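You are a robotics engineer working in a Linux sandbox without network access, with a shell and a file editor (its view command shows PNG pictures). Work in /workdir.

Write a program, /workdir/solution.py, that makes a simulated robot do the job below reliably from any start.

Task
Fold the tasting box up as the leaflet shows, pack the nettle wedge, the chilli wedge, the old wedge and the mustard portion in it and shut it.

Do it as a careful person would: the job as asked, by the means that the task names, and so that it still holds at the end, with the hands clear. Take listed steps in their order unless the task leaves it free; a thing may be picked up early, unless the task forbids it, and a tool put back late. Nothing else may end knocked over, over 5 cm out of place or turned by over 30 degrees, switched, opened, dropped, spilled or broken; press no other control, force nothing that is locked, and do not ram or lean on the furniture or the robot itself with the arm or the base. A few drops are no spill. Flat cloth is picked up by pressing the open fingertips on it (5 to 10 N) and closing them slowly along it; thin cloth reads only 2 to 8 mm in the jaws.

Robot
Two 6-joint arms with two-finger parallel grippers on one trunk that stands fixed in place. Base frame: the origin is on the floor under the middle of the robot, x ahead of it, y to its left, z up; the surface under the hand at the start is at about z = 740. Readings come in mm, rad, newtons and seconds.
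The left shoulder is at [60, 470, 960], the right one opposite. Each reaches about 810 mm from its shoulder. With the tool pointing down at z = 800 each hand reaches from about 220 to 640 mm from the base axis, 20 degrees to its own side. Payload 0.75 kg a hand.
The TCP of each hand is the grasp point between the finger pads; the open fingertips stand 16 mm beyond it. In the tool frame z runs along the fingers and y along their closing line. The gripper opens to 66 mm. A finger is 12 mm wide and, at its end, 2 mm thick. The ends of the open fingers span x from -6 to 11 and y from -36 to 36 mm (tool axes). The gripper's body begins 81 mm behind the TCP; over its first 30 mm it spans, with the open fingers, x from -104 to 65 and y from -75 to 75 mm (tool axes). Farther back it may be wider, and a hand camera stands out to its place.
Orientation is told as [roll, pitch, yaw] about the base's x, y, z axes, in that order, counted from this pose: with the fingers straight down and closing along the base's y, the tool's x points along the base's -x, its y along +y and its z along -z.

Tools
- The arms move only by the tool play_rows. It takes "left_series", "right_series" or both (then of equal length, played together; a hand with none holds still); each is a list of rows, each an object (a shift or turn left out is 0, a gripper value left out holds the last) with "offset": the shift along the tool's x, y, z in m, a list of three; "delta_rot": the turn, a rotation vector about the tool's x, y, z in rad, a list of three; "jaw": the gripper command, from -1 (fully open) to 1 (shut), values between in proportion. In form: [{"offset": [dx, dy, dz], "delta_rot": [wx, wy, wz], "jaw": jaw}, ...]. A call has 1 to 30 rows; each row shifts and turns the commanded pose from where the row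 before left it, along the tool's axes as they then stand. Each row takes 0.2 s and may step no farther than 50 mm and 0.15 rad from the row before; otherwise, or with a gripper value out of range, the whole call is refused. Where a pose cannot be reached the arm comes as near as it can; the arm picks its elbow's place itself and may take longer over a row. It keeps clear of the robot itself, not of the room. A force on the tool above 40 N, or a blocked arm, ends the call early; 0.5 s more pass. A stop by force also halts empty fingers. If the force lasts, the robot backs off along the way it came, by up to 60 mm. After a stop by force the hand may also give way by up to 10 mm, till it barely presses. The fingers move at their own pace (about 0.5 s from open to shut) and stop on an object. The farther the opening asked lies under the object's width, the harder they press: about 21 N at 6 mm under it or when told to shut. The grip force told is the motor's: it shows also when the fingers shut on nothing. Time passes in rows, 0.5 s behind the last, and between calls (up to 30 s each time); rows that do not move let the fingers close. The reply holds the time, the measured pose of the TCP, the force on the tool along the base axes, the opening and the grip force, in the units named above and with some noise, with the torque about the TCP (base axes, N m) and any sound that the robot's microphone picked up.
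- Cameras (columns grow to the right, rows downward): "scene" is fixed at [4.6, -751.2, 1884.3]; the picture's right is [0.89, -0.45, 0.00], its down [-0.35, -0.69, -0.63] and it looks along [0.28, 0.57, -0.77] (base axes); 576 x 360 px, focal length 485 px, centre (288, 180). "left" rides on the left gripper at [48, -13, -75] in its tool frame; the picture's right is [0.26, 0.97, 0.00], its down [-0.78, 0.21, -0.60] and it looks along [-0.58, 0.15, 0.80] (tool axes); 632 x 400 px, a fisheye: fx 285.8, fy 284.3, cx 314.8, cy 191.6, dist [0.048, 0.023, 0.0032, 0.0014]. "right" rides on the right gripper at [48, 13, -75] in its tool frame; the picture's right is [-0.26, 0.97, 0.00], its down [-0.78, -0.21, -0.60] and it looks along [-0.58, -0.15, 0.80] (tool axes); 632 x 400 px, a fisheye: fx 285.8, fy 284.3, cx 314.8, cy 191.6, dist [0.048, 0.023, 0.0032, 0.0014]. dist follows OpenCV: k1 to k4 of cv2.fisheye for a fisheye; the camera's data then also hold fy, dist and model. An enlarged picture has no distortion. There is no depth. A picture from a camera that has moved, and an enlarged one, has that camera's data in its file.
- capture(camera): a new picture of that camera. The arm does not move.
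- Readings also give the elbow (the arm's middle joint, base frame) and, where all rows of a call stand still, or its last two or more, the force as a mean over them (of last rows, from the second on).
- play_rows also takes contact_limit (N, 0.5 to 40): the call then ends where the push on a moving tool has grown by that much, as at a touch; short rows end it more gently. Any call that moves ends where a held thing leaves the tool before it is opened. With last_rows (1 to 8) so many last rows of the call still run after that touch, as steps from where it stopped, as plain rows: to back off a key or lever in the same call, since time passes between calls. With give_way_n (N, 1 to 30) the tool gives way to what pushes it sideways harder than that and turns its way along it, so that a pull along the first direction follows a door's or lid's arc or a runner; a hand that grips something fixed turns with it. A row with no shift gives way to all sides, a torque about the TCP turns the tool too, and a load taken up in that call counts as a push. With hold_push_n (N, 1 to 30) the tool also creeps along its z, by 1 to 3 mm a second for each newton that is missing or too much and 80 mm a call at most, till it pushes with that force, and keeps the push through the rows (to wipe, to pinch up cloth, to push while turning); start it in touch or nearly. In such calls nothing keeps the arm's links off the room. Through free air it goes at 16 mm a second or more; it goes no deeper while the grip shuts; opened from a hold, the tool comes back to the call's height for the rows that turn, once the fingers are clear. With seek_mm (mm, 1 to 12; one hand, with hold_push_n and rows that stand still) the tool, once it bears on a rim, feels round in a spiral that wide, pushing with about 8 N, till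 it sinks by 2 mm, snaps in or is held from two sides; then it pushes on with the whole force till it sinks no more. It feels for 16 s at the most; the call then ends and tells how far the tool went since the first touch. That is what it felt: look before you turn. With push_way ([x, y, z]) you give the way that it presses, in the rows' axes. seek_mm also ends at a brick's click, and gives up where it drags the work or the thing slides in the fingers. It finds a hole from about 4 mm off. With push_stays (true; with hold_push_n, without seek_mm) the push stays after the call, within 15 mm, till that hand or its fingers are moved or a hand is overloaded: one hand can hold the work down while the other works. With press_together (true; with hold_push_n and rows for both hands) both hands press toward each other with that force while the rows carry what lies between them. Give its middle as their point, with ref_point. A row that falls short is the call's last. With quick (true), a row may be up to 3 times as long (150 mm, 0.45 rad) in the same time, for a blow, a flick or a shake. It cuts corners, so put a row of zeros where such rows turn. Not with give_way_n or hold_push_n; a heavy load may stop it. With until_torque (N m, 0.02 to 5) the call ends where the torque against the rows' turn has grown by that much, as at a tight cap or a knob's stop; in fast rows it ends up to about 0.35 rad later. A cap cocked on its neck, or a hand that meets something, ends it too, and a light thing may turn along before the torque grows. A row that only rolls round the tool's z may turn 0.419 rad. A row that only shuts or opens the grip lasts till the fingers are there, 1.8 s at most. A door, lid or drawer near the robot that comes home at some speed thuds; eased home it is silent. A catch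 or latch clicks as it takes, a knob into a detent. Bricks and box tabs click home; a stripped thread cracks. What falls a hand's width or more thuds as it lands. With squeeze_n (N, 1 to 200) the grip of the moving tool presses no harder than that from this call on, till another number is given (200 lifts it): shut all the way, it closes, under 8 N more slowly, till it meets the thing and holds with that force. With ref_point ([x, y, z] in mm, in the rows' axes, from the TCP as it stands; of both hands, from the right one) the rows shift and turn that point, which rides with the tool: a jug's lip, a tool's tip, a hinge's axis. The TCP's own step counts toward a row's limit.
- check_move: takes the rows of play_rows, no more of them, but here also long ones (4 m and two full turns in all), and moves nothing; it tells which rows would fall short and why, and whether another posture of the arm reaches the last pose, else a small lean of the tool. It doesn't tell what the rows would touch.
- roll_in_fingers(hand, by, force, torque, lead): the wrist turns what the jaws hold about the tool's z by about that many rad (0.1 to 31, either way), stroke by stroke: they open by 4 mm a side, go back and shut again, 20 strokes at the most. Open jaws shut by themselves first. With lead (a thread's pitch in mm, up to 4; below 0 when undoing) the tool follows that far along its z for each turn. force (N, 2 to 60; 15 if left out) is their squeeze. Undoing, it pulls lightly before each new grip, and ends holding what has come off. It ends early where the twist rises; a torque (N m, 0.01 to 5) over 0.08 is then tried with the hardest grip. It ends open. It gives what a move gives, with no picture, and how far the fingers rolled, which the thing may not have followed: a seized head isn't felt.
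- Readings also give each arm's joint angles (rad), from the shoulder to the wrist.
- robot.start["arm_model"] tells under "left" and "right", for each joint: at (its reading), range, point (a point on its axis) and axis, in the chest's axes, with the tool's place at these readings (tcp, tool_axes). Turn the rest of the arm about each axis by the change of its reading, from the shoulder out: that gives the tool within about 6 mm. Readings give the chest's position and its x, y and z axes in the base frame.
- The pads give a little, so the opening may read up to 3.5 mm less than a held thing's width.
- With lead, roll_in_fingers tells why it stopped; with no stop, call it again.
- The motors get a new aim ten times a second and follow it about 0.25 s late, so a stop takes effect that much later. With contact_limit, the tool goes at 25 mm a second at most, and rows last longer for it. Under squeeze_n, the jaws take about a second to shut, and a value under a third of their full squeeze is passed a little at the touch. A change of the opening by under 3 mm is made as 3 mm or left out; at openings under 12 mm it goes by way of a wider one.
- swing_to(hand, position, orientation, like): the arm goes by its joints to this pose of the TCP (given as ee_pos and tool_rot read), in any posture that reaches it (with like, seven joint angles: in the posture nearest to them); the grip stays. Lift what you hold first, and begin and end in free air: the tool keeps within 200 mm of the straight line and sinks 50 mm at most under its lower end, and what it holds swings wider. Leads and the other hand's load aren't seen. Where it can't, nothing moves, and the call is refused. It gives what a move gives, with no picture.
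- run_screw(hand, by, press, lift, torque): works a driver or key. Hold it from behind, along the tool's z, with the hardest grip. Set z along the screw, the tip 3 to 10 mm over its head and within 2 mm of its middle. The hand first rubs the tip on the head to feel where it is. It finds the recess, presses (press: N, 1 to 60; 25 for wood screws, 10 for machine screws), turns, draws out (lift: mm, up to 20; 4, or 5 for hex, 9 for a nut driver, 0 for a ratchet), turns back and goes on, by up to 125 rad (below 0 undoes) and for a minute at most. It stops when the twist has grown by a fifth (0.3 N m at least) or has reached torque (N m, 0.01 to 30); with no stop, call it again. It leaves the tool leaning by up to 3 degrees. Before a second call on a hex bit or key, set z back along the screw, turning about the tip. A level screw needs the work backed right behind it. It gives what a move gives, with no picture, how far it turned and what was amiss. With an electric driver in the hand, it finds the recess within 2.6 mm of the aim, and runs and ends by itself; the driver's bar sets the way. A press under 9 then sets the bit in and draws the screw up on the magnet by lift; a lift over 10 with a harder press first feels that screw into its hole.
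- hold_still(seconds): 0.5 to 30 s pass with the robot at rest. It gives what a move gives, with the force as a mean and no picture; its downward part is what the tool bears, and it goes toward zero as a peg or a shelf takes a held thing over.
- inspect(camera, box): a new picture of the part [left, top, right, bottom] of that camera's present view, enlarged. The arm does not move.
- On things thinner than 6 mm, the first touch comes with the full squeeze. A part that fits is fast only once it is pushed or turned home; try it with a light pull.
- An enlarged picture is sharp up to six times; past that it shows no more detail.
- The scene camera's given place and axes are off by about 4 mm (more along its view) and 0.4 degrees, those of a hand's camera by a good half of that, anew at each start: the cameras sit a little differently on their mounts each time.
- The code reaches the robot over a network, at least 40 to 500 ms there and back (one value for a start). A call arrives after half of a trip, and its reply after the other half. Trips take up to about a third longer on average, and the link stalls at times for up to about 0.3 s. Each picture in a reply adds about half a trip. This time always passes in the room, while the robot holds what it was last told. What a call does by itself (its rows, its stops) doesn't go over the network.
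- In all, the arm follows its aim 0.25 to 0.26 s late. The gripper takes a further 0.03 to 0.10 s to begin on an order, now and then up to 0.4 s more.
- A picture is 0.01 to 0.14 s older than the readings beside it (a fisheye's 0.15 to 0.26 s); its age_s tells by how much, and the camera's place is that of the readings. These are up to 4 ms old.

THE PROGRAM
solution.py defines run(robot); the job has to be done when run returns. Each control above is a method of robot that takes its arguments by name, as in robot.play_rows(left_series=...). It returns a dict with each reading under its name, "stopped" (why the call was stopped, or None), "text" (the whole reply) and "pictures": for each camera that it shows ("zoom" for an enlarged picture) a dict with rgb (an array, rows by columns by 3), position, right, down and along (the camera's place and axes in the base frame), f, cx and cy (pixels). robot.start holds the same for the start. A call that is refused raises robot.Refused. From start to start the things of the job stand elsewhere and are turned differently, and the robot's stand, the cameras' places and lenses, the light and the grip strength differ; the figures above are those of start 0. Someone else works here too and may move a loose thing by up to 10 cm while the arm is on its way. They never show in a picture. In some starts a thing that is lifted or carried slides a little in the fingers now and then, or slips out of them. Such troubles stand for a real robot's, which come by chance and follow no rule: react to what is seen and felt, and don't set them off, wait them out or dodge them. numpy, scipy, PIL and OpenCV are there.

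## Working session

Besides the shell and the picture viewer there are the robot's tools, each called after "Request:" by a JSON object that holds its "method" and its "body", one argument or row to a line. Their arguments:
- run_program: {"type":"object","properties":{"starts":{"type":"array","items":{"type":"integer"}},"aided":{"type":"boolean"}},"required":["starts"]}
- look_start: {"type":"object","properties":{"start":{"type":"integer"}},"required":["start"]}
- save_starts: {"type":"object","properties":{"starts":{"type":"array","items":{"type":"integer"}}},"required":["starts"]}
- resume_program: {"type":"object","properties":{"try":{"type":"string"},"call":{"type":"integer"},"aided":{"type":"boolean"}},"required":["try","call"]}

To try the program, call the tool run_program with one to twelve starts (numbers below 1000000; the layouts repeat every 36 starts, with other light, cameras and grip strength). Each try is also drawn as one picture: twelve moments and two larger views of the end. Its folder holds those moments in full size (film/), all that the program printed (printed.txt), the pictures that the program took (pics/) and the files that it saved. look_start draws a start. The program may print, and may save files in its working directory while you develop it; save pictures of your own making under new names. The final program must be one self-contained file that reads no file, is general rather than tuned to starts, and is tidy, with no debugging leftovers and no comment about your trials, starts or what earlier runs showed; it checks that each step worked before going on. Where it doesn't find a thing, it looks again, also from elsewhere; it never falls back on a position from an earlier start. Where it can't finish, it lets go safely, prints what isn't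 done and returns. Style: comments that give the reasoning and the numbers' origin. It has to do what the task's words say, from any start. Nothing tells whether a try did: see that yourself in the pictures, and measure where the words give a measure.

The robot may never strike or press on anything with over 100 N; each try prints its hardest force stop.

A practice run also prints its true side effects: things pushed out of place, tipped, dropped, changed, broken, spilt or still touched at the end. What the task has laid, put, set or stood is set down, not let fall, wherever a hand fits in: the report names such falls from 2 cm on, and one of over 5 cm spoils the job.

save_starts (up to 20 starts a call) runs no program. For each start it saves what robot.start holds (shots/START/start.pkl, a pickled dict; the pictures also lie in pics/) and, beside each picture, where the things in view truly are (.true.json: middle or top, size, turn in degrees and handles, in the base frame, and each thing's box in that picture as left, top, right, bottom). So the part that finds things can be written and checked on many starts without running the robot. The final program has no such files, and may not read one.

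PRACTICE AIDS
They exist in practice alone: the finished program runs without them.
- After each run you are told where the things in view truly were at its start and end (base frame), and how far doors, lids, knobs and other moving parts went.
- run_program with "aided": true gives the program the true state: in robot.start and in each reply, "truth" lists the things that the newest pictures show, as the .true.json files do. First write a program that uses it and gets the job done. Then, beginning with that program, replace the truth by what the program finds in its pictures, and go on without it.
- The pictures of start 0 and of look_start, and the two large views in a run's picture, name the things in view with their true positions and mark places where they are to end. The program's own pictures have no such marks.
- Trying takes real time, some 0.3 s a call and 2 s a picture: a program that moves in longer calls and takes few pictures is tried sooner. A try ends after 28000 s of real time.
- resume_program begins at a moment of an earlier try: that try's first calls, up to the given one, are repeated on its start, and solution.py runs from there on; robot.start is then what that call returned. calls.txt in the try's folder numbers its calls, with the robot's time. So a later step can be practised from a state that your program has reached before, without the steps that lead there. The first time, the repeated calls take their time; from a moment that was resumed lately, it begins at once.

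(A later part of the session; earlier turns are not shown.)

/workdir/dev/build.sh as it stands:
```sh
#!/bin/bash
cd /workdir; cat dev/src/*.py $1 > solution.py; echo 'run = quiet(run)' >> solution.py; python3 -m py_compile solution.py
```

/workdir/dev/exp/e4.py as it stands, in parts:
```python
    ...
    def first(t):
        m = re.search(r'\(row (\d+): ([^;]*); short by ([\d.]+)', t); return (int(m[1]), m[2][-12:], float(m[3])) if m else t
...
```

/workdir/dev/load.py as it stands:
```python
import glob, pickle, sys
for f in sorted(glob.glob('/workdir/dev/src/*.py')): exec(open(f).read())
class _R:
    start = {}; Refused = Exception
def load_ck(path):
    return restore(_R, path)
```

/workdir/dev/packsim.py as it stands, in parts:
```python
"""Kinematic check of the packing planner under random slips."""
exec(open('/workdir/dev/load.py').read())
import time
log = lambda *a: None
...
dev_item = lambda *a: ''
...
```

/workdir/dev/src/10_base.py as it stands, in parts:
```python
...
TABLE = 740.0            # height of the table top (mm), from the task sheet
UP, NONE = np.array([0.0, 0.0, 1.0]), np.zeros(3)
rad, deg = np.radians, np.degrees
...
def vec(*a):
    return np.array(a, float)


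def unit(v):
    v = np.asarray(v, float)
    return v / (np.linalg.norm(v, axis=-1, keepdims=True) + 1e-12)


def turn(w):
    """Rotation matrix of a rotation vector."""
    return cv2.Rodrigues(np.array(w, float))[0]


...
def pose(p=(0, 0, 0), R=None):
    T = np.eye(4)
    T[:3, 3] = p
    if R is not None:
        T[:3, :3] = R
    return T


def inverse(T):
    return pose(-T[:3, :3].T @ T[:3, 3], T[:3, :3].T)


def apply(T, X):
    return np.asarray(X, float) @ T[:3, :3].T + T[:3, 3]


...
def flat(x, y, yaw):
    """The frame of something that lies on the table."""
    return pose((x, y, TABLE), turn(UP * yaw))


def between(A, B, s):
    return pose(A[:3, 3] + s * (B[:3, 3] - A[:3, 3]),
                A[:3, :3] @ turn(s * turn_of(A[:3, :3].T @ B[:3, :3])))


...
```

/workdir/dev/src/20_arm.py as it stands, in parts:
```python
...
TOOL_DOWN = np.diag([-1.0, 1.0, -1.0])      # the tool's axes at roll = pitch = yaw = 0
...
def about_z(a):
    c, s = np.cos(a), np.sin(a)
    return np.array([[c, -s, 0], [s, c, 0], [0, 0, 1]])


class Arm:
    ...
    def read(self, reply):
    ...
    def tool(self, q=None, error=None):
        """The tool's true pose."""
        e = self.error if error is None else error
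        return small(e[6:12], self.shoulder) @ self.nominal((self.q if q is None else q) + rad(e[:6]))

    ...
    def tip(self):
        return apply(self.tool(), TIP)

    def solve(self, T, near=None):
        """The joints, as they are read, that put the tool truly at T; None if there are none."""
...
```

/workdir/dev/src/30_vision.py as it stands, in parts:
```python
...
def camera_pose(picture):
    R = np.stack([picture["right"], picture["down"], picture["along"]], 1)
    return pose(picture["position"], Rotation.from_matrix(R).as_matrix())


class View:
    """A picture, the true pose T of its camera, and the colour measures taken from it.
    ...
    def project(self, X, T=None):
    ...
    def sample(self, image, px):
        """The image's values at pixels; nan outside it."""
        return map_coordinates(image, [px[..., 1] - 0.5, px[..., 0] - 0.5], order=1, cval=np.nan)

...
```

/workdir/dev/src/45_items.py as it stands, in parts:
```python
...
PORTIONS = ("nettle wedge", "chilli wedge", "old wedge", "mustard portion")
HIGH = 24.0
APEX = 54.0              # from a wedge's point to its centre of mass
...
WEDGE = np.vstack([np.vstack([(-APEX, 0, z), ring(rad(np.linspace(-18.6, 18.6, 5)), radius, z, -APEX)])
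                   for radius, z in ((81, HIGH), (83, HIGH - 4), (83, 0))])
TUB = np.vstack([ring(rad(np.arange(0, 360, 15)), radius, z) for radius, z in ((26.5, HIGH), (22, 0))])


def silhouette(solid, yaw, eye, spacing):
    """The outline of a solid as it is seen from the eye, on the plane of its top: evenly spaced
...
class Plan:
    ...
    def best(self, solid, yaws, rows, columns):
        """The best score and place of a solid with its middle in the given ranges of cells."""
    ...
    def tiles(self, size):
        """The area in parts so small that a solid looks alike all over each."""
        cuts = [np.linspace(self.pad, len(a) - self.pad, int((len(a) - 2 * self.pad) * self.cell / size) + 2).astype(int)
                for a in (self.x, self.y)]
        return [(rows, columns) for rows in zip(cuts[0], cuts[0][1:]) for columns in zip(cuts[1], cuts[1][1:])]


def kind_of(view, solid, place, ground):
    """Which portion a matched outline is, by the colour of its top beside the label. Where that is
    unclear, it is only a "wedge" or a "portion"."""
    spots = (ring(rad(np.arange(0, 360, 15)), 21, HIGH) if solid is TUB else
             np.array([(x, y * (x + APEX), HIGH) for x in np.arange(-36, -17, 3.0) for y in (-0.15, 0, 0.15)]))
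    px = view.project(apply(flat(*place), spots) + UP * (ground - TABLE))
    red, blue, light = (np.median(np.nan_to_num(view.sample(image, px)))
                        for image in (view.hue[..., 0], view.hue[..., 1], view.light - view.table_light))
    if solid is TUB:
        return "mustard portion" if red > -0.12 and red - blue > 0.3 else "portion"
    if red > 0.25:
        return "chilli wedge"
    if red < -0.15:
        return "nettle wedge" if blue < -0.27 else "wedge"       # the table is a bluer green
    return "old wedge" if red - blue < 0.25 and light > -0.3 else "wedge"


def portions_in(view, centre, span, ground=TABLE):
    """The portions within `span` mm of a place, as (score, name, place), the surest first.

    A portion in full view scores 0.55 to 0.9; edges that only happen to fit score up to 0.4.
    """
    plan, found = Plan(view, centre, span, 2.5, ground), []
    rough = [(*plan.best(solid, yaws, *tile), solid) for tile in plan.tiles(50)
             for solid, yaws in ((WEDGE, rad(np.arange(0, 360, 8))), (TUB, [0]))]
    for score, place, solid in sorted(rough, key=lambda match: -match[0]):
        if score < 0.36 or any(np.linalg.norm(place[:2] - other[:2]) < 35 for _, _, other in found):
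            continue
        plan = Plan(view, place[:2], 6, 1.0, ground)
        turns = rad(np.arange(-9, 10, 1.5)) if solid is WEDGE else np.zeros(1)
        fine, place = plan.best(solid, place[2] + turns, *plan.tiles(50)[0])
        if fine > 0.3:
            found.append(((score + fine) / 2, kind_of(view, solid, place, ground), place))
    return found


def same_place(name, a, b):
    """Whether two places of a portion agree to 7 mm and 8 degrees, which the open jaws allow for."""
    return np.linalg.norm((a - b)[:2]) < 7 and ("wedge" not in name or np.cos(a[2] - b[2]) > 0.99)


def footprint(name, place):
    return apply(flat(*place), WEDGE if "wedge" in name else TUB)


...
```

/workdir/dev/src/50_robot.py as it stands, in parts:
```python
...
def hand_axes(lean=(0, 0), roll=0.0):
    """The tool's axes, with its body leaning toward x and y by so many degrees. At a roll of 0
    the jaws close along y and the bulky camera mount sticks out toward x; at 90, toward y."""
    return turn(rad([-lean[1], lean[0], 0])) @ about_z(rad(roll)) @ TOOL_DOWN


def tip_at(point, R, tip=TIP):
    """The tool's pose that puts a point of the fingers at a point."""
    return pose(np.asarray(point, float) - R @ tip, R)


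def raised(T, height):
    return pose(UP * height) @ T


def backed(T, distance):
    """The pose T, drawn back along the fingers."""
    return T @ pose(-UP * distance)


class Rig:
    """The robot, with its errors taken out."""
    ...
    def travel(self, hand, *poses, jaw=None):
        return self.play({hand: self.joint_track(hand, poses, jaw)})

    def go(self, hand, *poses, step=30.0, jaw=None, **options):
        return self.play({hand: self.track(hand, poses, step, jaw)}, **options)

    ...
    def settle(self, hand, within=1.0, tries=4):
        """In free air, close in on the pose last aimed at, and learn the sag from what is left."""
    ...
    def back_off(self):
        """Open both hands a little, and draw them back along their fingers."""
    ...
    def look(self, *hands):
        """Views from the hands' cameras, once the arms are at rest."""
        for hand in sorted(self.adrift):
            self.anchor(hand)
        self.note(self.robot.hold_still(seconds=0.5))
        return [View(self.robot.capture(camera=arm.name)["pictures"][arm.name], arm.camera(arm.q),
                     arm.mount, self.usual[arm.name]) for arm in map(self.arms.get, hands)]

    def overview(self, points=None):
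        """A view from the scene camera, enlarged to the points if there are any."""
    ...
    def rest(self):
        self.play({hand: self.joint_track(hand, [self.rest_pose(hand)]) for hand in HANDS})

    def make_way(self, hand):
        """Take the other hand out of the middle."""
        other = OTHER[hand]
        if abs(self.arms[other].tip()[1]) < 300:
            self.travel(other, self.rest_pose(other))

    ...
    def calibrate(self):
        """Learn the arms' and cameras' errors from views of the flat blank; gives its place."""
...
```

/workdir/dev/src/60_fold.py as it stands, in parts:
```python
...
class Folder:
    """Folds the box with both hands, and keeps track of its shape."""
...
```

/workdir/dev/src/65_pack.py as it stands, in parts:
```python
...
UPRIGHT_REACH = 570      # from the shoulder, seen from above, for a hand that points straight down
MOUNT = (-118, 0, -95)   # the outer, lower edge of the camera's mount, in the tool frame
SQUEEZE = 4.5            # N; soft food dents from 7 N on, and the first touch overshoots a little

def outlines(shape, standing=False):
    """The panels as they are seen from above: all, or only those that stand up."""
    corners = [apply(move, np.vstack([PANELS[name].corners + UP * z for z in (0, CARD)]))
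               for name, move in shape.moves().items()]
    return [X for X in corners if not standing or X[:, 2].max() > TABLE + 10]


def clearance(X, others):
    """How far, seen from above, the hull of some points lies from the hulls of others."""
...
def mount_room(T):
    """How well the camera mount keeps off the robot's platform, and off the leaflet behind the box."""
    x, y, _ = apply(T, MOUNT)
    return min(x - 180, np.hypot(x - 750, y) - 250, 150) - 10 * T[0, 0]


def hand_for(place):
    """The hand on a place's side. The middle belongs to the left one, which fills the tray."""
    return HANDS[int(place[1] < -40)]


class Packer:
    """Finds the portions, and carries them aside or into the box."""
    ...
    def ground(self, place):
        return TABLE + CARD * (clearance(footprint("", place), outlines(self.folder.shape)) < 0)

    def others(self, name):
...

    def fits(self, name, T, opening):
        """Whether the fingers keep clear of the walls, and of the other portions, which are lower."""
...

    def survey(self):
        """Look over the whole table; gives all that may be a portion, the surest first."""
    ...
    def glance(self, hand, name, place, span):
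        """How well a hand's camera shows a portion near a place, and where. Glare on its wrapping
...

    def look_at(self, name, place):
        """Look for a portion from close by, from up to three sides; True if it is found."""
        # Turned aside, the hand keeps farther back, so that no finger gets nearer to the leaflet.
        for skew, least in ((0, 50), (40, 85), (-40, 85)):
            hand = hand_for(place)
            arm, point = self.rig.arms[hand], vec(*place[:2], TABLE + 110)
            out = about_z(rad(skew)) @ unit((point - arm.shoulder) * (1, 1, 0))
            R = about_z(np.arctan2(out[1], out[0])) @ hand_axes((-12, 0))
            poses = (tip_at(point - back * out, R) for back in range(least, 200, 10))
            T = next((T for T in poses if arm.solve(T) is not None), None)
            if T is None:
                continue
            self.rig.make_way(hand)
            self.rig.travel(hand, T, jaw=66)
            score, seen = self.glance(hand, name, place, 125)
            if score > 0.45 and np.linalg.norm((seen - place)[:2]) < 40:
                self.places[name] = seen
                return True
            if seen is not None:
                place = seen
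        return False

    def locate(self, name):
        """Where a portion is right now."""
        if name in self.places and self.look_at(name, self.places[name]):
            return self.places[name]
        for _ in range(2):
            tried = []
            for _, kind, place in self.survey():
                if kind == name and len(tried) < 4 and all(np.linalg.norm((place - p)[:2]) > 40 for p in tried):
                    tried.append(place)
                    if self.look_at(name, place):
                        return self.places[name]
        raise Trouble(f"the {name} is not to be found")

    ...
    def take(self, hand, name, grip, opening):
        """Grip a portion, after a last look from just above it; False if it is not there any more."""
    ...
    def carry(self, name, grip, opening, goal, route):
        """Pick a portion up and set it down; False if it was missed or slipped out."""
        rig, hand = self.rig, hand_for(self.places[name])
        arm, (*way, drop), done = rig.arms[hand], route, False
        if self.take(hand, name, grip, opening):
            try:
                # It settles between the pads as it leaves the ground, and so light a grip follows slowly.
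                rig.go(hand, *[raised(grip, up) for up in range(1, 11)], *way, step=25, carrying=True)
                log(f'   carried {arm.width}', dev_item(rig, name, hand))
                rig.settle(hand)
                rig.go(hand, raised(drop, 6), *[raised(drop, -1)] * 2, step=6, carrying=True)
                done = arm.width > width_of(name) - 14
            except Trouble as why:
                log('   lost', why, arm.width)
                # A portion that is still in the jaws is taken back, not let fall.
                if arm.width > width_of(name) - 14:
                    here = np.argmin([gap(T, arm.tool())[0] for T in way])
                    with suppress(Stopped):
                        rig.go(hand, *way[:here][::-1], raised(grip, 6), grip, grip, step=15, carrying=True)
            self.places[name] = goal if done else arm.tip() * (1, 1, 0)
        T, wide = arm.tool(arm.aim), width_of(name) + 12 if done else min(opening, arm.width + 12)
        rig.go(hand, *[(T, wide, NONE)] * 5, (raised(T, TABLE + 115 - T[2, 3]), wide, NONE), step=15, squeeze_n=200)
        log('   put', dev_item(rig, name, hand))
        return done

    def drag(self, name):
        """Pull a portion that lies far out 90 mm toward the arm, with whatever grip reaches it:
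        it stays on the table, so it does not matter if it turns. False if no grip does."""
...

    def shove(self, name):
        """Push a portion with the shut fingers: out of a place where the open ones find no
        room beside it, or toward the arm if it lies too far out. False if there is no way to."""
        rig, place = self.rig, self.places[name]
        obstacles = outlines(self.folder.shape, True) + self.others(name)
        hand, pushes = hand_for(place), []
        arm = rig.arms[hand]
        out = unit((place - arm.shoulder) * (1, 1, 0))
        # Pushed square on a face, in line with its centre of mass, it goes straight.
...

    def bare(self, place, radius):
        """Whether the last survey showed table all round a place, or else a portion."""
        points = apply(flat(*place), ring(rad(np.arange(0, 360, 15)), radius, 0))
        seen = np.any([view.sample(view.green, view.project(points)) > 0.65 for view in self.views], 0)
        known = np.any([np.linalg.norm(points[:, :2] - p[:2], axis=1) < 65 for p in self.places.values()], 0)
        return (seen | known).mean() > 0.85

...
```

View /tmp/m.png

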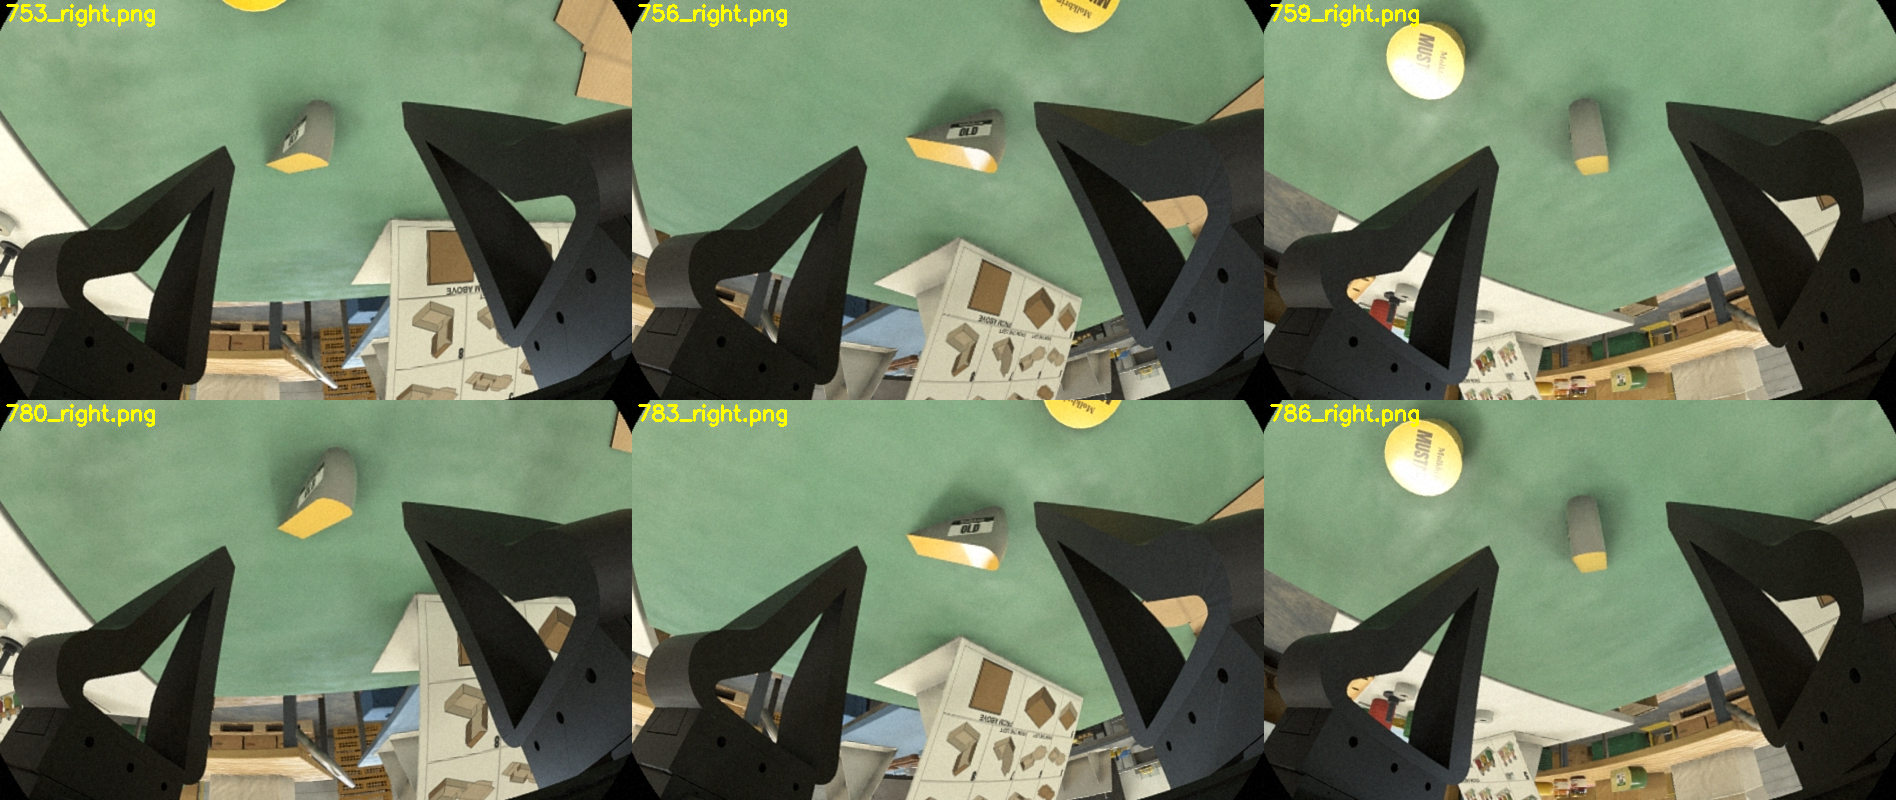

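```bash
cd /workdir; cp -r dev/src dev/old/src_116; cat dev/src/10_base.py | sed -n 1,94p; ls runs | tail -30 | tr '\n' ' '; ls -d runs/*/pics | wc -l; cat dev/final.py
```

```text
"""Fold the tasting box, pack it and shut it.

The arms and cameras are first calibrated on the outline of the flat blank. Then one hand holds
the card while the other folds it: sides, ears, front wall. The portions go in while the back wall
still lies flat, so that none has to be carried over a wall. The wings and the flap are creased
against the table, the back wall and lid are raised, and the flap is tucked in as the lid comes
down. After each move a model of hinged panels is fitted to pictures from both hands, and the
move is repeated until the model shows that it has worked.
"""
import re
from contextlib import suppress
from itertools import product

import cv2
import numpy as np
from scipy.ndimage import map_coordinates
from scipy.spatial.transform import Rotation

TABLE = 740.0            # height of the table top (mm), from the task sheet
UP, NONE = np.array([0.0, 0.0, 1.0]), np.zeros(3)
rad, deg = np.radians, np.degrees


class Trouble(Exception):
    """A step did not work, and trying again would not help."""


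class Stopped(Trouble):
    """The robot ended a move early."""


# ---------------------------------------------------------------------------------------------
# Poses are 4 x 4 matrices in mm.
# ---------------------------------------------------------------------------------------------

def vec(*a):
    return np.array(a, float)


def unit(v):
    v = np.asarray(v, float)
    return v / (np.linalg.norm(v, axis=-1, keepdims=True) + 1e-12)


def turn(w):
    """Rotation matrix of a rotation vector."""
    return cv2.Rodrigues(np.array(w, float))[0]


def turn_of(R):
    return Rotation.from_matrix(R).as_rotvec()


def pose(p=(0, 0, 0), R=None):
    T = np.eye(4)
    T[:3, 3] = p
    if R is not None:
        T[:3, :3] = R
    return T


def inverse(T):
    return pose(-T[:3, :3].T @ T[:3, 3], T[:3, :3].T)


def apply(T, X):
    return np.asarray(X, float) @ T[:3, :3].T + T[:3, 3]


def about(point, w):
    """The turn by the rotation vector w about a point."""
    R = turn(w)
    return pose(point - R @ point, R)


def small(x, point=np.zeros(3)):
    """A correction of x[:3] mm and x[3:] degrees about a point."""
    return pose(x[:3]) @ about(point, rad(x[3:]))


def flat(x, y, yaw):
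    """The frame of something that lies on the table."""
    return pose((x, y, TABLE), turn(UP * yaw))


def between(A, B, s):
    return pose(A[:3, 3] + s * (B[:3, 3] - A[:3, 3]),
                A[:3, :3] @ turn(s * turn_of(A[:3, :3].T @ B[:3, :3])))


def gap(A, B):
    """Distance (mm) and angle (rad) between two poses."""
    return (np.linalg.norm(A[:3, 3] - B[:3, 3]),
            np.linalg.norm(turn_of(A[:3, :3].T @ B[:3, :3])))
114_start107 114_start108 114_start109 114_start84 114_start91 114_start95 115_start110 115_start111 115_start112 115_start113 115_start114 115_start115 115_start116 115_start117 115_start118 115_start119 115_start120 115_start121 116_start112 116_start122 116_start123 116_start124 116_start125 116_start126 116_start127 116_start128 116_start129 116_start130 116_start131 116_start132 91
"""python3 dev/final.py : writes the tidy solution.py (no development hooks) and checks it"""
import glob, re, ast, builtins
src = ''.join(open(f).read() for f in sorted(glob.glob('/workdir/dev/src/*.py')) if not f.endswith('90_dev.py'))
lines = [l for l in src.split('\n') if not re.match(r'\s*(log|dev_seen|dev_note|dev_item|dev_lid|snap|checkpoint)\(', l)]
src = '\n'.join(lines)
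tree = ast.parse(src)
for h in ast.walk(tree):
    if isinstance(h, ast.ExceptHandler) and h.name and not any(isinstance(n, ast.Name) and n.id == h.name for b in h.body for n in ast.walk(b)):
        lines[h.lineno - 1] = lines[h.lineno - 1].replace(f' as {h.name}', '')
src = '\n'.join(lines); tree = ast.parse(src)
open('/workdir/solution.py', 'w').write(src)
loads = {n.id for n in ast.walk(tree) if isinstance(n, ast.Name) and isinstance(n.ctx, ast.Load)}
attrs = {n.attr for n in ast.walk(tree) if isinstance(n, ast.Attribute) and isinstance(n.ctx, ast.Load)}
stores = {n.id for n in ast.walk(tree) if isinstance(n, ast.Name) and isinstance(n.ctx, ast.Store)}
defs = {n.name for n in ast.walk(tree) if isinstance(n, (ast.FunctionDef, ast.ClassDef))}
args = {n.arg for n in ast.walk(tree) if isinstance(n, ast.arg)} | {h.name for h in ast.walk(tree) if isinstance(h, ast.ExceptHandler)}
imps = {a.asname or a.name for n in ast.walk(tree) if isinstance(n, (ast.Import, ast.ImportFrom)) for a in n.names}
print('undefined', loads - stores - defs - args - imps - set(dir(builtins)))
print('unused defs', {d for d in defs if d not in loads | attrs and d not in ('__init__', 'run')}, 'unused names', stores - loads - attrs - {'_'}, imps - loads)
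print('unused attrs', {n.attr for n in ast.walk(tree) if isinstance(n, ast.Attribute) and isinstance(n.ctx, ast.Store)} - attrs)
for f in ast.walk(tree):
    if isinstance(f, ast.FunctionDef):
        L = {n.id for n in ast.walk(f) if isinstance(n, ast.Name) and isinstance(n.ctx, ast.Load)}
        S = {n.id for n in ast.walk(f) if isinstance(n, ast.Name) and isinstance(n.ctx, ast.Store)} | {a.arg for a in f.args.args}
        if S - L - {'_', 'self'}: print(' ', f.name, f.lineno, S - L - {'_', 'self'})
print(len(lines), 'lines; longest', max(map(len, lines)), [i + 1 for i, l in enumerate(lines) if len(l) > 125])
```

```bash
cd /workdir; python3 - <<'E'
p='dev/src/45_items.py'; s=open(p).read()
s=s.replace('''for radius, z in ((26.5, HIGH), (22, 0))])
''','''for radius, z in ((26.5, HIGH), (22, 0))])
# A wedge that has slipped out of the fingers may stand on a cut face, with its rind 50 mm high.
STANDING = WEDGE @ (turn(rad([90, 0, 0])) @ about_z(rad(18.6))).T + (0, HIGH / 2, APEX * np.sin(rad(18.6)))
''')
s=s.replace('''only a "wedge" or a "portion"."""
''','''only a "wedge" or a "portion"."""
    if solid is STANDING:
        return "standing wedge"
''')
s=s.replace('''def portions_in(view, centre, span, ground=TABLE):''','''def label_side(view, place, ground):
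    """Toward which way of its y a standing wedge has its label; 0 if it is seen too nearly edge on."""
    frame = pose(UP * (ground - TABLE)) @ flat(*place)
    facing = unit(apply(inverse(frame), view.T[:3, 3]))[1]
    spots = [(x, np.sign(facing) * HIGH / 2, z + x / 3) for x in range(-6, 17, 2) for z in range(10, 25, 2)]
    contrast = np.std(np.nan_to_num(view.sample(view.light, view.project(apply(frame, spots)))))
    log('   label', round(facing, 2), round(contrast, 3))
    return np.sign(facing * (contrast - 0.13)) * (abs(facing) > 0.3)


def portions_in(view, centre, span, ground=TABLE, solids=(WEDGE, TUB)):''')
s=s.replace('''    rough = [(*plan.best(solid, yaws, *tile), solid) for tile in plan.tiles(50)
             for solid, yaws in ((WEDGE, rad(np.arange(0, 360, 8))), (TUB, [0]))]''','''    rough = [(*plan.best(solid, [0] if solid is TUB else rad(np.arange(0, 360, 8)), *tile), solid)
             for tile in plan.tiles(50) for solid in solids]''')
s=s.replace('''turns = rad(np.arange(-9, 10, 1.5)) if solid is WEDGE else np.zeros(1)''','''turns = np.zeros(1) if solid is TUB else rad(np.arange(-9, 10, 1.5))''')
open(p,'w').write(s)
E
cat > dev/standtest.py <<'E'
exec(open('/workdir/dev/load.py').read())
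import json,time
def vw(f):
    d=json.load(open(f.replace('.png','.json'))); d['rgb']=cv2.imread(f)[...,::-1].copy()
    T=camera_pose(d); return View(d,T,None)
for n in (698,706,724,727,734,753,756,759,780,783,786,789,810,813,816,819,822,825,828):
    v=vw(f'/workdir/runs/116_start124/pics/{n}_right.png'); t=time.time()
    c=(549,-368) if n>740 else (600,-380)
    f=portions_in(v,c,125,TABLE,(WEDGE,TUB,STANDING)); g=portions_in(v,c,125); h=portions_in(v,c,125,TABLE,(STANDING,))
    sh=lambda f:[(round(float(s),2),k[:5],np.round(p*(1,1,57.3)).astype(int).tolist()) for s,k,p in f]
    print(n,sh(f),'| flat',sh(g)[:2],'| st',sh(h)[:1])
    for s,k,p in f:
        if k.startswith('stand'): print('     side',label_side(v,p,TABLE))
E
python3 dev/standtest.py
```

```text
698 [(0.71, 'old w', [625, -346, 115]), (0.57, 'old w', [724, -264, 10]), (0.52, 'stand', [679, -462, 112]), (0.45, 'stand', [650, -252, 258])] | flat [(0.71, 'old w', [625, -346, 115]), (0.57, 'old w', [724, -264, 10])] | st [(0.57, 'stand', [622, -348, 131])]
   label 0.4 0.067
     side -1.0
   label -0.42 0.041
     side 1.0
706 [(0.55, 'stand', [564, -474, 64]), (0.52, 'stand', [564, -425, 41]), (0.51, 'wedge', [728, -356, 210]), (0.62, 'old w', [628, -340, 115]), (0.5, 'stand', [516, -466, 32]), (0.37, 'wedge', [510, -422, 56]), (0.39, 'wedge', [690, -385, 154]), (0.38, 'stand', [602, -454, 267])] | flat [(0.55, 'wedge', [564, -480, 243]), (0.51, 'wedge', [728, -356, 210])] | st [(0.55, 'stand', [564, -474, 64])]
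   label 0.08 0.078
     side -0.0
   label 0.25 0.048
     side -0.0
   label 0.32 0.029
     side -1.0
   label 0.08 0.011
     side -0.0
724 [(0.67, 'old w', [645, -349, 120]), (0.54, 'stand', [685, -487, 135]), (0.56, 'wedge', [716, -499, 317]), (0.52, 'stand', [594, -256, 262]), (0.53, 'stand', [626, -468, 111]), (0.48, 'old w', [682, -262, 11]), (0.37, 'wedge', [686, -446, 354]), (0.35, 'wedge', [554, -252, 242])] | flat [(0.67, 'old w', [645, -349, 120]), (0.56, 'wedge', [716, -499, 317])] | st [(0.54, 'stand', [685, -487, 135])]
   label 0.22 0.069
     side -0.0
   label -0.46 0.035
     side 1.0
   label 0.42 0.078
     side -1.0
727 [(0.71, 'old w', [650, -344, 117]), (0.51, 'stand', [588, -280, 299]), (0.36, 'wedge', [552, -302, 282]), (0.35, 'wedge', [644, -267, 48])] | flat [(0.71, 'old w', [650, -344, 117]), (0.47, 'wedge', [604, -272, 84])] | st [(0.67, 'stand', [646, -349, 135])]
   label -0.44 0.026
     side 1.0
734 [(0.66, 'old w', [651, -342, 117]), (0.49, 'wedge', [565, -344, 32]), (0.51, 'wedge', [518, -286, 157]), (0.41, 'stand', [684, -249, 94]), (0.36, 'wedge', [558, -275, 117]), (0.36, 'porti', [518, -349, 0])] | flat [(0.66, 'old w', [651, -342, 117]), (0.49, 'wedge', [565, -344, 32])] | st [(0.44, 'stand', [528, -301, 342])]
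   label 0.17 0.028
     side -0.0
753 [(0.62, 'stand', [533, -370, 147]), (0.55, 'wedge', [656, -493, 317]), (0.51, 'stand', [528, -253, 264]), (0.51, 'stand', [564, -464, 114]), (0.41, 'wedge', [604, -262, 12]), (0.35, 'wedge', [575, -280, 11]), (0.36, 'stand', [531, -496, 271])] | flat [(0.55, 'wedge', [656, -493, 317]), (0.48, 'wedge', [532, -250, 284])] | st [(0.62, 'stand', [533, -370, 147])]
   label 0.29 0.247
     side 0.0
   label -0.46 0.033
     side 1.0
   label 0.41 0.087
     side -1.0
   label -0.49 0.016
     side 1.0
756 [(0.63, 'stand', [538, -368, 143]), (0.53, 'stand', [634, -444, 149]), (0.52, 'stand', [477, -298, 299]), (0.54, 'stand', [512, -237, 272]), (0.4, 'wedge', [456, -252, 103]), (0.39, 'wedge', [679, -464, 347]), (0.36, 'stand', [526, -290, 69]), (0.35, 'wedge', [548, -248, 50])] | flat [(0.58, 'wedge', [542, -365, 125]), (0.48, 'wedge', [639, -434, -2])] | st [(0.63, 'stand', [538, -368, 143])]
   label 0.57 0.392
     side 1.0
   label 0.43 0.099
     side -1.0
   label -0.43 0.029
     side 1.0
   label -0.24 0.084
     side 0.0
   label 0.05 0.046
     side -0.0
759 [(0.62, 'stand', [536, -366, 144]), (0.52, 'stand', [481, -470, 73]), (0.5, 'stand', [596, -288, 220]), (0.48, 'wedge', [666, -315, 8]), (0.38, 'wedge', [634, -263, 21]), (0.37, 'wedge', [528, -468, 95]), (0.37, 'wedge', [624, -342, 330]), (0.35, 'stand', [432, -479, 226]), (0.35, 'wedge', [592, -336, 187]), (0.34, 'wedge', [567, -256, 202])] | flat [(0.48, 'wedge', [666, -315, 8]), (0.48, 'wedge', [490, -472, 279])] | st [(0.62, 'stand', [536, -366, 144])]
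   label -0.02 0.06
     side 0.0
   label 0.41 0.047
     side -1.0
   label -0.46 0.039
     side 1.0
   label -0.53 0.019
     side 1.0
780 [(0.6, 'stand', [536, -366, 146]), (0.52, 'stand', [602, -478, 111]), (0.52, 'stand', [574, -268, 259]), (0.5, 'stand', [657, -497, 137]), (0.45, 'stand', [613, -264, 214]), (0.38, 'stand', [680, -270, 175]), (0.34, 'wedge', [653, -454, 352]), (0.35, 'wedge', [533, -258, 242]), (0.33, 'wedge', [584, -314, 224])] | flat [(0.47, 'wedge', [580, -264, 280]), (0.47, 'wedge', [610, -488, 310])] | st [(0.6, 'stand', [536, -366, 146])]
   label 0.27 0.244
     side 0.0
   label 0.42 0.07
     side -1.0
   label -0.44 0.038
     side 1.0
   label 0.18 0.074
     side -0.0
   label -0.03 0.256
     side -0.0
   label 0.37 0.094
     side -1.0
783 [(0.63, 'stand', [538, -368, 144]), (0.53, 'stand', [638, -443, 151]), (0.53, 'stand', [515, -237, 271]), (0.51, 'stand', [480, -298, 299]), (0.41, 'wedge', [458, -250, 103]), (0.37, 'stand', [526, -297, 66]), (0.36, 'wedge', [551, -248, 50])] | flat [(0.59, 'wedge', [542, -364, 125]), (0.49, 'wedge', [518, -239, 86])] | st [(0.63, 'stand', [538, -368, 144])]
   label 0.57 0.401
     side 1.0
   label 0.42 0.096
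     side -1.0
   label -0.23 0.066
     side 0.0
   label -0.44 0.032
     side 1.0
   label 0.01 0.204
     side 0.0
786 [(0.63, 'stand', [536, -366, 144]), (0.52, 'stand', [484, -472, 73]), (0.51, 'stand', [600, -288, 220]), (0.5, 'stand', [670, -310, 192]), (0.37, 'wedge', [629, -270, 21]), (0.35, 'stand', [436, -474, 226]), (0.37, 'stand', [641, -340, 349]), (0.36, 'wedge', [600, -336, 187]), (0.34, 'wedge', [527, -458, 98])] | flat [(0.48, 'wedge', [494, -474, 280]), (0.48, 'wedge', [668, -316, 6])] | st [(0.63, 'stand', [536, -366, 144])]
   label -0.03 0.057
     side 0.0
   label 0.41 0.062
     side -1.0
   label -0.46 0.033
     side 1.0
   label -0.26 0.059
     side 0.0
   label -0.52 0.02
     side 1.0
   label 0.07 0.095
     side -0.0
789 [] | flat [] | st []
810 [(0.6, 'stand', [536, -368, 146]), (0.53, 'stand', [588, -485, 112]), (0.52, 'stand', [562, -273, 261]), (0.45, 'stand', [610, -263, 218]), (0.46, 'old w', [679, -264, 10]), (0.43, 'stand', [635, -492, 334]), (0.39, 'wedge', [614, -298, 8])] | flat [(0.46, 'wedge', [568, -270, 280]), (0.48, 'wedge', [607, -484, 173])] | st [(0.6, 'stand', [536, -368, 146])]
   label 0.3 0.258
     side 1.0
   label 0.39 0.061
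     side -1.0
   label -0.46 0.033
     side 1.0
   label -0.08 0.292
     side -0.0
   label 0.05 0.046
     side -0.0
813 [(0.65, 'stand', [538, -368, 144]), (0.51, 'stand', [503, -262, 263]), (0.51, 'stand', [632, -446, 161]), (0.51, 'stand', [473, -306, 298]), (0.36, 'stand', [434, -237, 116]), (0.36, 'stand', [513, -318, 248]), (0.35, 'wedge', [543, -256, 50])] | flat [(0.6, 'wedge', [542, -364, 123]), (0.51, 'wedge', [510, -237, 77])] | st [(0.65, 'stand', [538, -368, 144])]
   label 0.6 0.391
     side 1.0
   label -0.13 0.455
     side -0.0
   label 0.32 0.027
     side -1.0
   label -0.43 0.038
     side 1.0
   label 0.33 0.039
     side -1.0
   label -0.05 0.073
     side 0.0
816 [(0.61, 'stand', [536, -368, 144]), (0.52, 'stand', [473, -478, 71]), (0.51, 'stand', [591, -296, 220]), (0.48, 'wedge', [666, -324, 8]), (0.37, 'wedge', [596, -345, 187]), (0.36, 'wedge', [524, -483, 96]), (0.35, 'wedge', [661, -244, 21]), (0.37, 'stand', [630, -347, 349])] | flat [(0.48, 'wedge', [666, -324, 8]), (0.48, 'wedge', [482, -478, 280])] | st [(0.61, 'stand', [536, -368, 144])]
   label 0.0 0.052
     side -0.0
   label 0.42 0.063
     side -1.0
   label -0.46 0.039
     side 1.0
   label 0.07 0.088
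     side -0.0
819 [] | flat [] | st []
822 [] | flat [] | st []
825 [] | flat [] | st []
828 [(0.61, 'stand', [531, -352, 138]), (0.53, 'stand', [642, -365, 77]), (0.43, 'stand', [640, -434, 257]), (0.38, 'stand', [584, -428, 236])] | flat [(0.52, 'wedge', [528, -359, 176]), (0.48, 'wedge', [651, -364, 286])] | st [(0.61, 'stand', [531, -352, 138])]
   label -0.59 0.046
     side 1.0
   label 0.42 0.04
     side -1.0
   label -0.4 0.034
     side 1.0
   label -0.5 0.021
     side 1.0
```

```bash
cd /workdir; python3 - <<'E'
p='dev/src/45_items.py'; s=open(p).read()
a=s.index('def label_side'); b=s.index('def portions_in')
s=s[:a]+'''def label_side(view, place, ground):
    """A vote on which way along its y a standing wedge has its label; the more squarely a face is
    seen, the more it counts. The print makes the light vary by 25 to 40 %, the plain underside by 5."""
    frame = pose(UP * (ground - TABLE)) @ flat(*place)
    facing = unit(apply(inverse(frame), view.T[:3, 3]))[1]
    spots = [(x, np.sign(facing) * HIGH / 2, z + x / 3) for x in range(-6, 17, 2) for z in range(10, 25, 2)]
    contrast = np.std(np.nan_to_num(view.sample(view.light, view.project(apply(frame, spots)))))
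    log('   label', round(facing, 2), round(contrast, 3))
    return facing ** 3 * np.sign(contrast - 0.14)


'''+s[b:]
open(p,'w').write(s)

p='dev/src/65_pack.py'; s=open(p).read()
a=s.index('    def look_at(self'); b=s.index('    def locate(self')
s=s[:a]+'''    def peer_at(self, place, skew):
        """Bring a hand's camera close to a place, from `skew` degrees aside; gives the hand, or None."""
        hand = hand_for(place)
        arm, point = self.rig.arms[hand], vec(*place[:2], TABLE + 110)
        out = about_z(rad(skew)) @ unit((point - arm.shoulder) * (1, 1, 0))
        R = about_z(np.arctan2(out[1], out[0])) @ hand_axes((-12, 0))
        # Turned aside, the hand keeps farther back, so that no finger gets nearer to the leaflet.
        poses = (tip_at(point - back * out, R) for back in range(85 if skew else 50, 200, 10))
        T = next((T for T in poses if arm.solve(T) is not None), None)
        if T is None:
            return None
        self.rig.make_way(hand)
        self.rig.travel(hand, T, jaw=66)
        return hand

    def look_at(self, name, place):
        """Look for a portion from close by, from up to three sides; True if it is found."""
        for skew in SKEWS:
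            hand = self.peer_at(place, skew)
            score, seen = self.glance(hand, name, place, 125) if hand else (0, None)
            if score > 0.45 and np.linalg.norm((seen - place)[:2]) < 40:
                self.places[name] = seen
                return True
            if seen is not None:
                place = seen
        return False

'''+s[b:]
s=s.replace('''SQUEEZE = 4.5 ''','''SKEWS = (0, 40, -40)     # the sides from which a portion is looked at (degrees)
SQUEEZE = 4.5 ''')
s=s.replace('''        log('   put', dev_item(rig, name, hand))
        return done
''','''        log('   put', dev_item(rig, name, hand))
        if gripped and not done and "wedge" in name:
            self.lay_flat(name)
        return done
''')
s=s.replace('''        if self.take(hand, name, grip, opening):
            try:''','''        gripped = self.take(hand, name, grip, opening)
        if gripped:
            try:''')
a=s.index('    def shove(self'); b=s.index('    def bare(self')
s=s[:a]+'''    def strokes(self, name, edge, length):
        """The pairs of poses between which the shut fingers can push a face of a portion along by
        some length. The frame `edge` lies on the face's top edge, with its x pointing outward."""
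        arm, strokes = self.rig.arms[hand_for(self.places[name])], []
        out = unit((self.places[name] - arm.shoulder) * (1, 1, 0))
        for roll in (90, -90):
            for tilt in range(0, 45, 4):
                R = turn(np.cross(out, UP) * rad(tilt)) @ edge[:3, :3] @ hand_axes(roll=roll)
                # The fingers reach 12 mm down the face; as they flare and lean, they meet its top edge first.
                touch = 2 + 12 * max(0, np.tan(rad(20) + np.arcsin(R[:, 2] @ edge[:3, 0])))
                start, end = (tip_at(apply(edge, (x, 0, -12)), R) for x in (touch + 9, touch - length))
                if all(arm.solve(raised(T, up)) is not None for T in (start, end) for up in (0, 90)):
                    strokes += [(start, end)] * self.fits(name, start, 0)
                    break
        return strokes

    def push(self, name, pushes):
        """Make the best of some pushes (merit, start, end, the portion's move); False if there is none."""
        if not pushes:
            return False
        rig, hand = self.rig, hand_for(self.places[name])
        _, start, end, move = max(pushes, key=lambda push: push[0] + mount_room(push[1]) / 20)
        rig.travel(hand, raised(start, 90), jaw=0)
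        rig.go(hand, raised(start, 25), step=20)
        rig.settle(hand)
        rig.go(hand, start, end, between(end, start, 0.25), step=6)
        rig.go(hand, raised(between(end, start, 0.25), 90))
        self.places[name] = self.places[name] + move
        log('   pushed', dev_item(rig, name, hand))
        return True

    def room(self, name, place):
        """How far a portion in some place would be from the walls and the other portions."""
        return min(clearance(footprint(name, place), outlines(self.folder.shape, True) + self.others(name)), 40)

    def shove(self, name):
        """Push a portion with the shut fingers: out of a place where the open ones find no
        room beside it, or toward the arm if it lies too far out. False if there is no way to."""
        place, pushes = self.places[name], []
        shoulder = self.rig.arms[hand_for(place)].shoulder
        # Pushed square on a face, in line with its centre of mass, it goes straight.
        faces = ((0, 29), (108.6, 17), (-108.6, 17)) if "wedge" in name else [(a, 26) for a in range(0, 360, 30)]
        for (angle, radius), length in product(faces, (45, 25)):
            edge = flat(*place[:2], place[2] + rad(angle)) @ pose((radius, 0, self.ground(place) - TABLE + HIGH))
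            shift = -length * edge[:3, 0]
            room = self.room(name, place + shift)
            too_far = max(np.linalg.norm((place + shift - shoulder)[:2]) - UPRIGHT_REACH, 0)
            if room > -4:
                pushes += [(room - too_far + length / 4, *stroke, shift) for stroke in self.strokes(name, edge, length)]
        return self.push(name, pushes)

    def topple(self, name, label):
        """Tip a standing wedge over: away from its label, if there is room. False if there is no way to."""
        place, pushes = self.places[name], []
        for side in (1, -1):
            # Beside its centre of mass it is 45 mm high; pushed up there, it tips before it slides.
            edge = (flat(*place) @ pose((8, side * HIGH / 2, self.ground(place) - TABLE + 45))
                    @ pose(R=about_z(side * np.pi / 2)))
            move = -29 * edge[:3, 0] + (0, 0, -side * rad(18.6))
            merit = min(self.room(name, place + move), 0) + 10 * side * np.sign(label)
            pushes += [(merit, *stroke, move) for stroke in self.strokes(name, edge, 40)]
        return self.push(name, pushes)

    def lay_flat(self, name):
        """See whether a wedge that has slipped out stands on a cut face, and if so lay it down."""
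        for _ in range(3):
            place, sightings = self.places[name], []
            for hand in filter(None, (self.peer_at(place, skew) for skew in SKEWS)):
                view, = self.rig.look(hand)
                found = portions_in(view, place[:2], 125, self.ground(place), (WEDGE, TUB, STANDING))
                log('   fallen', [(round(float(s), 2), n[:3], np.round(p * (1, 1, 57.3)).tolist()) for s, n, p in found])
                if any(kind == name and score > 0.45 for score, kind, _ in found):
                    return
                sightings += [(view, seen) for score, kind, seen in found if kind == "standing wedge" and score > 0.45]
            # From any one side, a wedge that lies flat may look much the same; only a true match stays put.
            groups = [[other for other in sightings if same_place(name, other[1], seen)] for _, seen in sightings]
            group = max(groups, key=len, default=[])
            if len(group) < 2:
                return
            self.places[name] = group[0][1]
            if not self.topple(name, sum(label_side(view, seen, self.ground(seen)) for view, seen in group)):
                return

'''+s[b:]
open(p,'w').write(s)
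E
cat dev/packsim.py | head -60; grep -n "def about_z" -A3 dev/src/*.py; ls runs/114_start107 | head -30
```

```text
"""Kinematic check of the packing planner under random slips."""
exec(open('/workdir/dev/load.py').read())
import time
log = lambda *a: None
st_ = pickle.load(open('/workdir/shots/0/start.pkl', 'rb'))
class Rb: start = st_; Refused = Exception
rig = Rig(Rb)
ANG = {'far side': 90, 'near side': 90, 'far back ear': 92, 'near back ear': 92, 'front': 89.5, **LOCKED}
class Sim(Packer):
    def locate(s, name): return s.places[name]
    def bare(s, *a): return True
    def carry(s, name, grip, opening, goal, route):
        place = s.places[name]; hold = inverse(flat(*place)) @ grip; s.events.append('c' + name[0])
        inbox = np.abs(s.folder.shape.local(goal)[:2]).max() < 90
        if s.slips > 0 and inbox and rng.random() < 0.5:
            ts = [T @ inverse(hold) for T in route[:-1]]
            ts = [T for T in ts if s.folder.shape.local(vec(T[0, 3], T[1, 3], 0))[1] > -130]
            for _ in range(20):
                T = ts[rng.integers(len(ts))]
                p = vec(T[0, 3], T[1, 3], np.arctan2(T[1, 0], T[0, 0])) + rng.normal(0, 1, 3) * (4, 4, 0.12)
                if clearance(footprint(name, p), outlines(s.folder.shape, True) + s.others(name)) > 0:
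                    s.slips -= 1; s.places[name] = p; s.events.append(f"slip{np.round(s.folder.shape.local(p) * (1, 1, 57.3)).astype(int).tolist()}"); return False
        s.places[name] = goal + rng.normal(0, 1, 3) * (1.5, 1.5, 0.03); return True
for m in ('travel', 'go', 'settle'): setattr(rig, m, lambda *a, **k: None)
dev_item = lambda *a: ''
_shove = Packer.shove
def shove(s, name, *a):
    s.events.append('SHOVE' + name[0]); old = s.places[name]; r = _shove(s, name, *a); new = s.places[name]
    for f in np.linspace(0, 1, 16)[1:]:
        p = old + f * (new - old)
        if clearance(footprint(name, p), outlines(s.folder.shape, True) + s.others(name)) < -2: s.events.append('bump'); break
        s.places[name] = p
    else: return r
    s.places[name] = old + (f - 1 / 15) * (new - old); return r
Sim.shove = shove
if __name__ == '__main__':
    ok = 0; a, b = int(sys.argv[1]), int(sys.argv[2])
    for seed in range(a, b):
        rng = np.random.default_rng(seed); t0 = time.time()
        f = Folder(rig, Shape(PACK_PLACE + rng.normal(0, 1, 3) * (4, 4, 0.015), ANG)); f.see = lambda: None
        pk = Sim(f); pk.events = []; pk.slips = 1 + seed % 2
        pk.places = {n: vec(500, 700 + 100 * i, 0) for i, n in enumerate(PORTIONS)}
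        try:
            for n in PORTIONS:
                pk.places[n] = f.shape.on_table((0, -190, ENTRIES[n])); pk.pack(n)
            ok += 1
            if any('bump' in e for e in pk.events) or len(pk.events) > 10 or any(e.startswith('slip') and pk.events[i - 1] not in pk.events[i:] for i, e in enumerate(pk.events)): print(seed, 'ok', *pk.events, f'{time.time() - t0:.0f}s')
        except Trouble as why: print(seed, 'FAIL', why, *pk.events, f'{time.time() - t0:.0f}s')
    print('ok', ok, 'of', b - a)
dev/src/20_arm.py:29:def about_z(a):
dev/src/20_arm.py-30-    c, s = np.cos(a), np.sin(a)
dev/src/20_arm.py-31-    return np.array([[c, -s, 0], [s, c, 0], [0, 0, 1]])
dev/src/20_arm.py-32-
calls.txt
ck_back.pkl
ck_ears.pkl
ck_edge0.pkl
ck_front.pkl
ck_pack.pkl
ck_prepare.pkl
ck_raised.pkl
ck_shut.pkl
ck_sides.pkl
ck_wings.pkl
film
film.png
log.txt
printed.txt
see_0125.pkl
see_0134.pkl
see_0143.pkl
see_0174.pkl
see_0212.pkl
see_0244.pkl
see_0281.pkl
see_0301.pkl
see_0329.pkl
see_0348.pkl
see_0365.pkl
see_0410.pkl
see_0433.pkl
see_0442.pkl
see_0446.pkl
```

```bash
cd /workdir; cat > dev/exp/e70.py <<'E'
Rig.watch = False
@guarded
def run(robot):
    tap = Tap(robot); rig = Rig(tap); box = Folder(rig, rig.calibrate()); pk = Packer(box)
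    pk.places = {name: place for _, name, place in pk.survey()[::-1]}
    rng = np.random.default_rng(int(abs(robot.start['left_ee_pos'][0]) * 10))
    for name in PORTIONS[:3]:
        got = 0
        for trial in range(4):
          try:
            place = pk.locate(name); hand = hand_for(place); arm = rig.arms[hand]
            grips = [g for tilt in (0, 12, 24, 36) for g in pk.grips(name, place, tilt)]
            if not grips: print(name, 'no grip'); break
            spots = [vec(x, y * arm.side, 0) for x in range(400, 541, 20) for y in range(330, 500, 20)]
            spots.sort(key=lambda p: -min(min(np.linalg.norm((p - q)[:2]) for n, q in pk.places.items() if n != name), 170, clearance(footprint('', p), outlines(box.shape)) + 60) + rng.random() * 10)
            goal = None
            for p in spots[:12]:
                out = unit((p - arm.shoulder) * (1, 1, 0))
                for roll in rng.permutation([90, -90]):
                    R0 = about_z(np.arctan2(out[1], out[0]) + rad(roll)) @ TOOL_DOWN
                    T0 = tip_at(vec(*p[:2], TABLE + 120), R0); T = tip_at(vec(*p[:2], TABLE + 52), turn(np.cross(out, UP) * rad(68)) @ R0)
                    if goal is None and all(arm.solve(X) is not None for X in (T0, T, raised(T, 70))) and apply(T, MOUNT)[0] > 200: goal = (p, T0, T)
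            if goal is None: print('no goal'); break
            if not pk.take(hand, name, *grips[0]): continue
            try:
                rig.go(hand, *[raised(grips[0][0], up) for up in range(1, 11)], raised(grips[0][0], 100), carrying=True)
                rig.travel(hand, goal[1], raised(goal[2], 70)); rig.go(hand, goal[2], step=15)
            except Trouble as why: print('lost', why)
            T = arm.tool(arm.aim)
            rig.go(hand, *[(T, 66, NONE)] * 4, (backed(T, 40), 66, NONE), raised(backed(T, 40), 100), squeeze_n=200)
            pk.places[name] = arm.tip() * (1, 1, 0) + 40 * T[:3, 2] * (1, 1, 0)
            rig.overview(); print('DROPPED', name, dev_item(rig, name, hand), rig.robot.n)
            t0 = rig.robot.truth[name]['tilt']
            pk.lay_flat(name)
            rig.look(hand); print('AFTER', name, dev_item(rig, name, hand))
            got += 60 < t0 < 120
            if got >= 2: break
          except Trouble as why: print('TROUBLE', why); rig.back_off(); break
        rig.rest()
E
dev/build.sh dev/exp/e70.py; cat dev/p.sh
```

```text
#!/bin/bash
# condensed printed.txt of the last run
d=$(ls -d /workdir/runs/* | tail -1); sed -E 's/box \[([0-9]+)\.0, ([-0-9]+)\.0, ([0-9]+)\.0\]/@\1,\2,\3/; s/ +/ /g; s/\[ /[/g' $d/log.txt | sed -E "${1:-s/x/x/}" | cut -c1-230
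```

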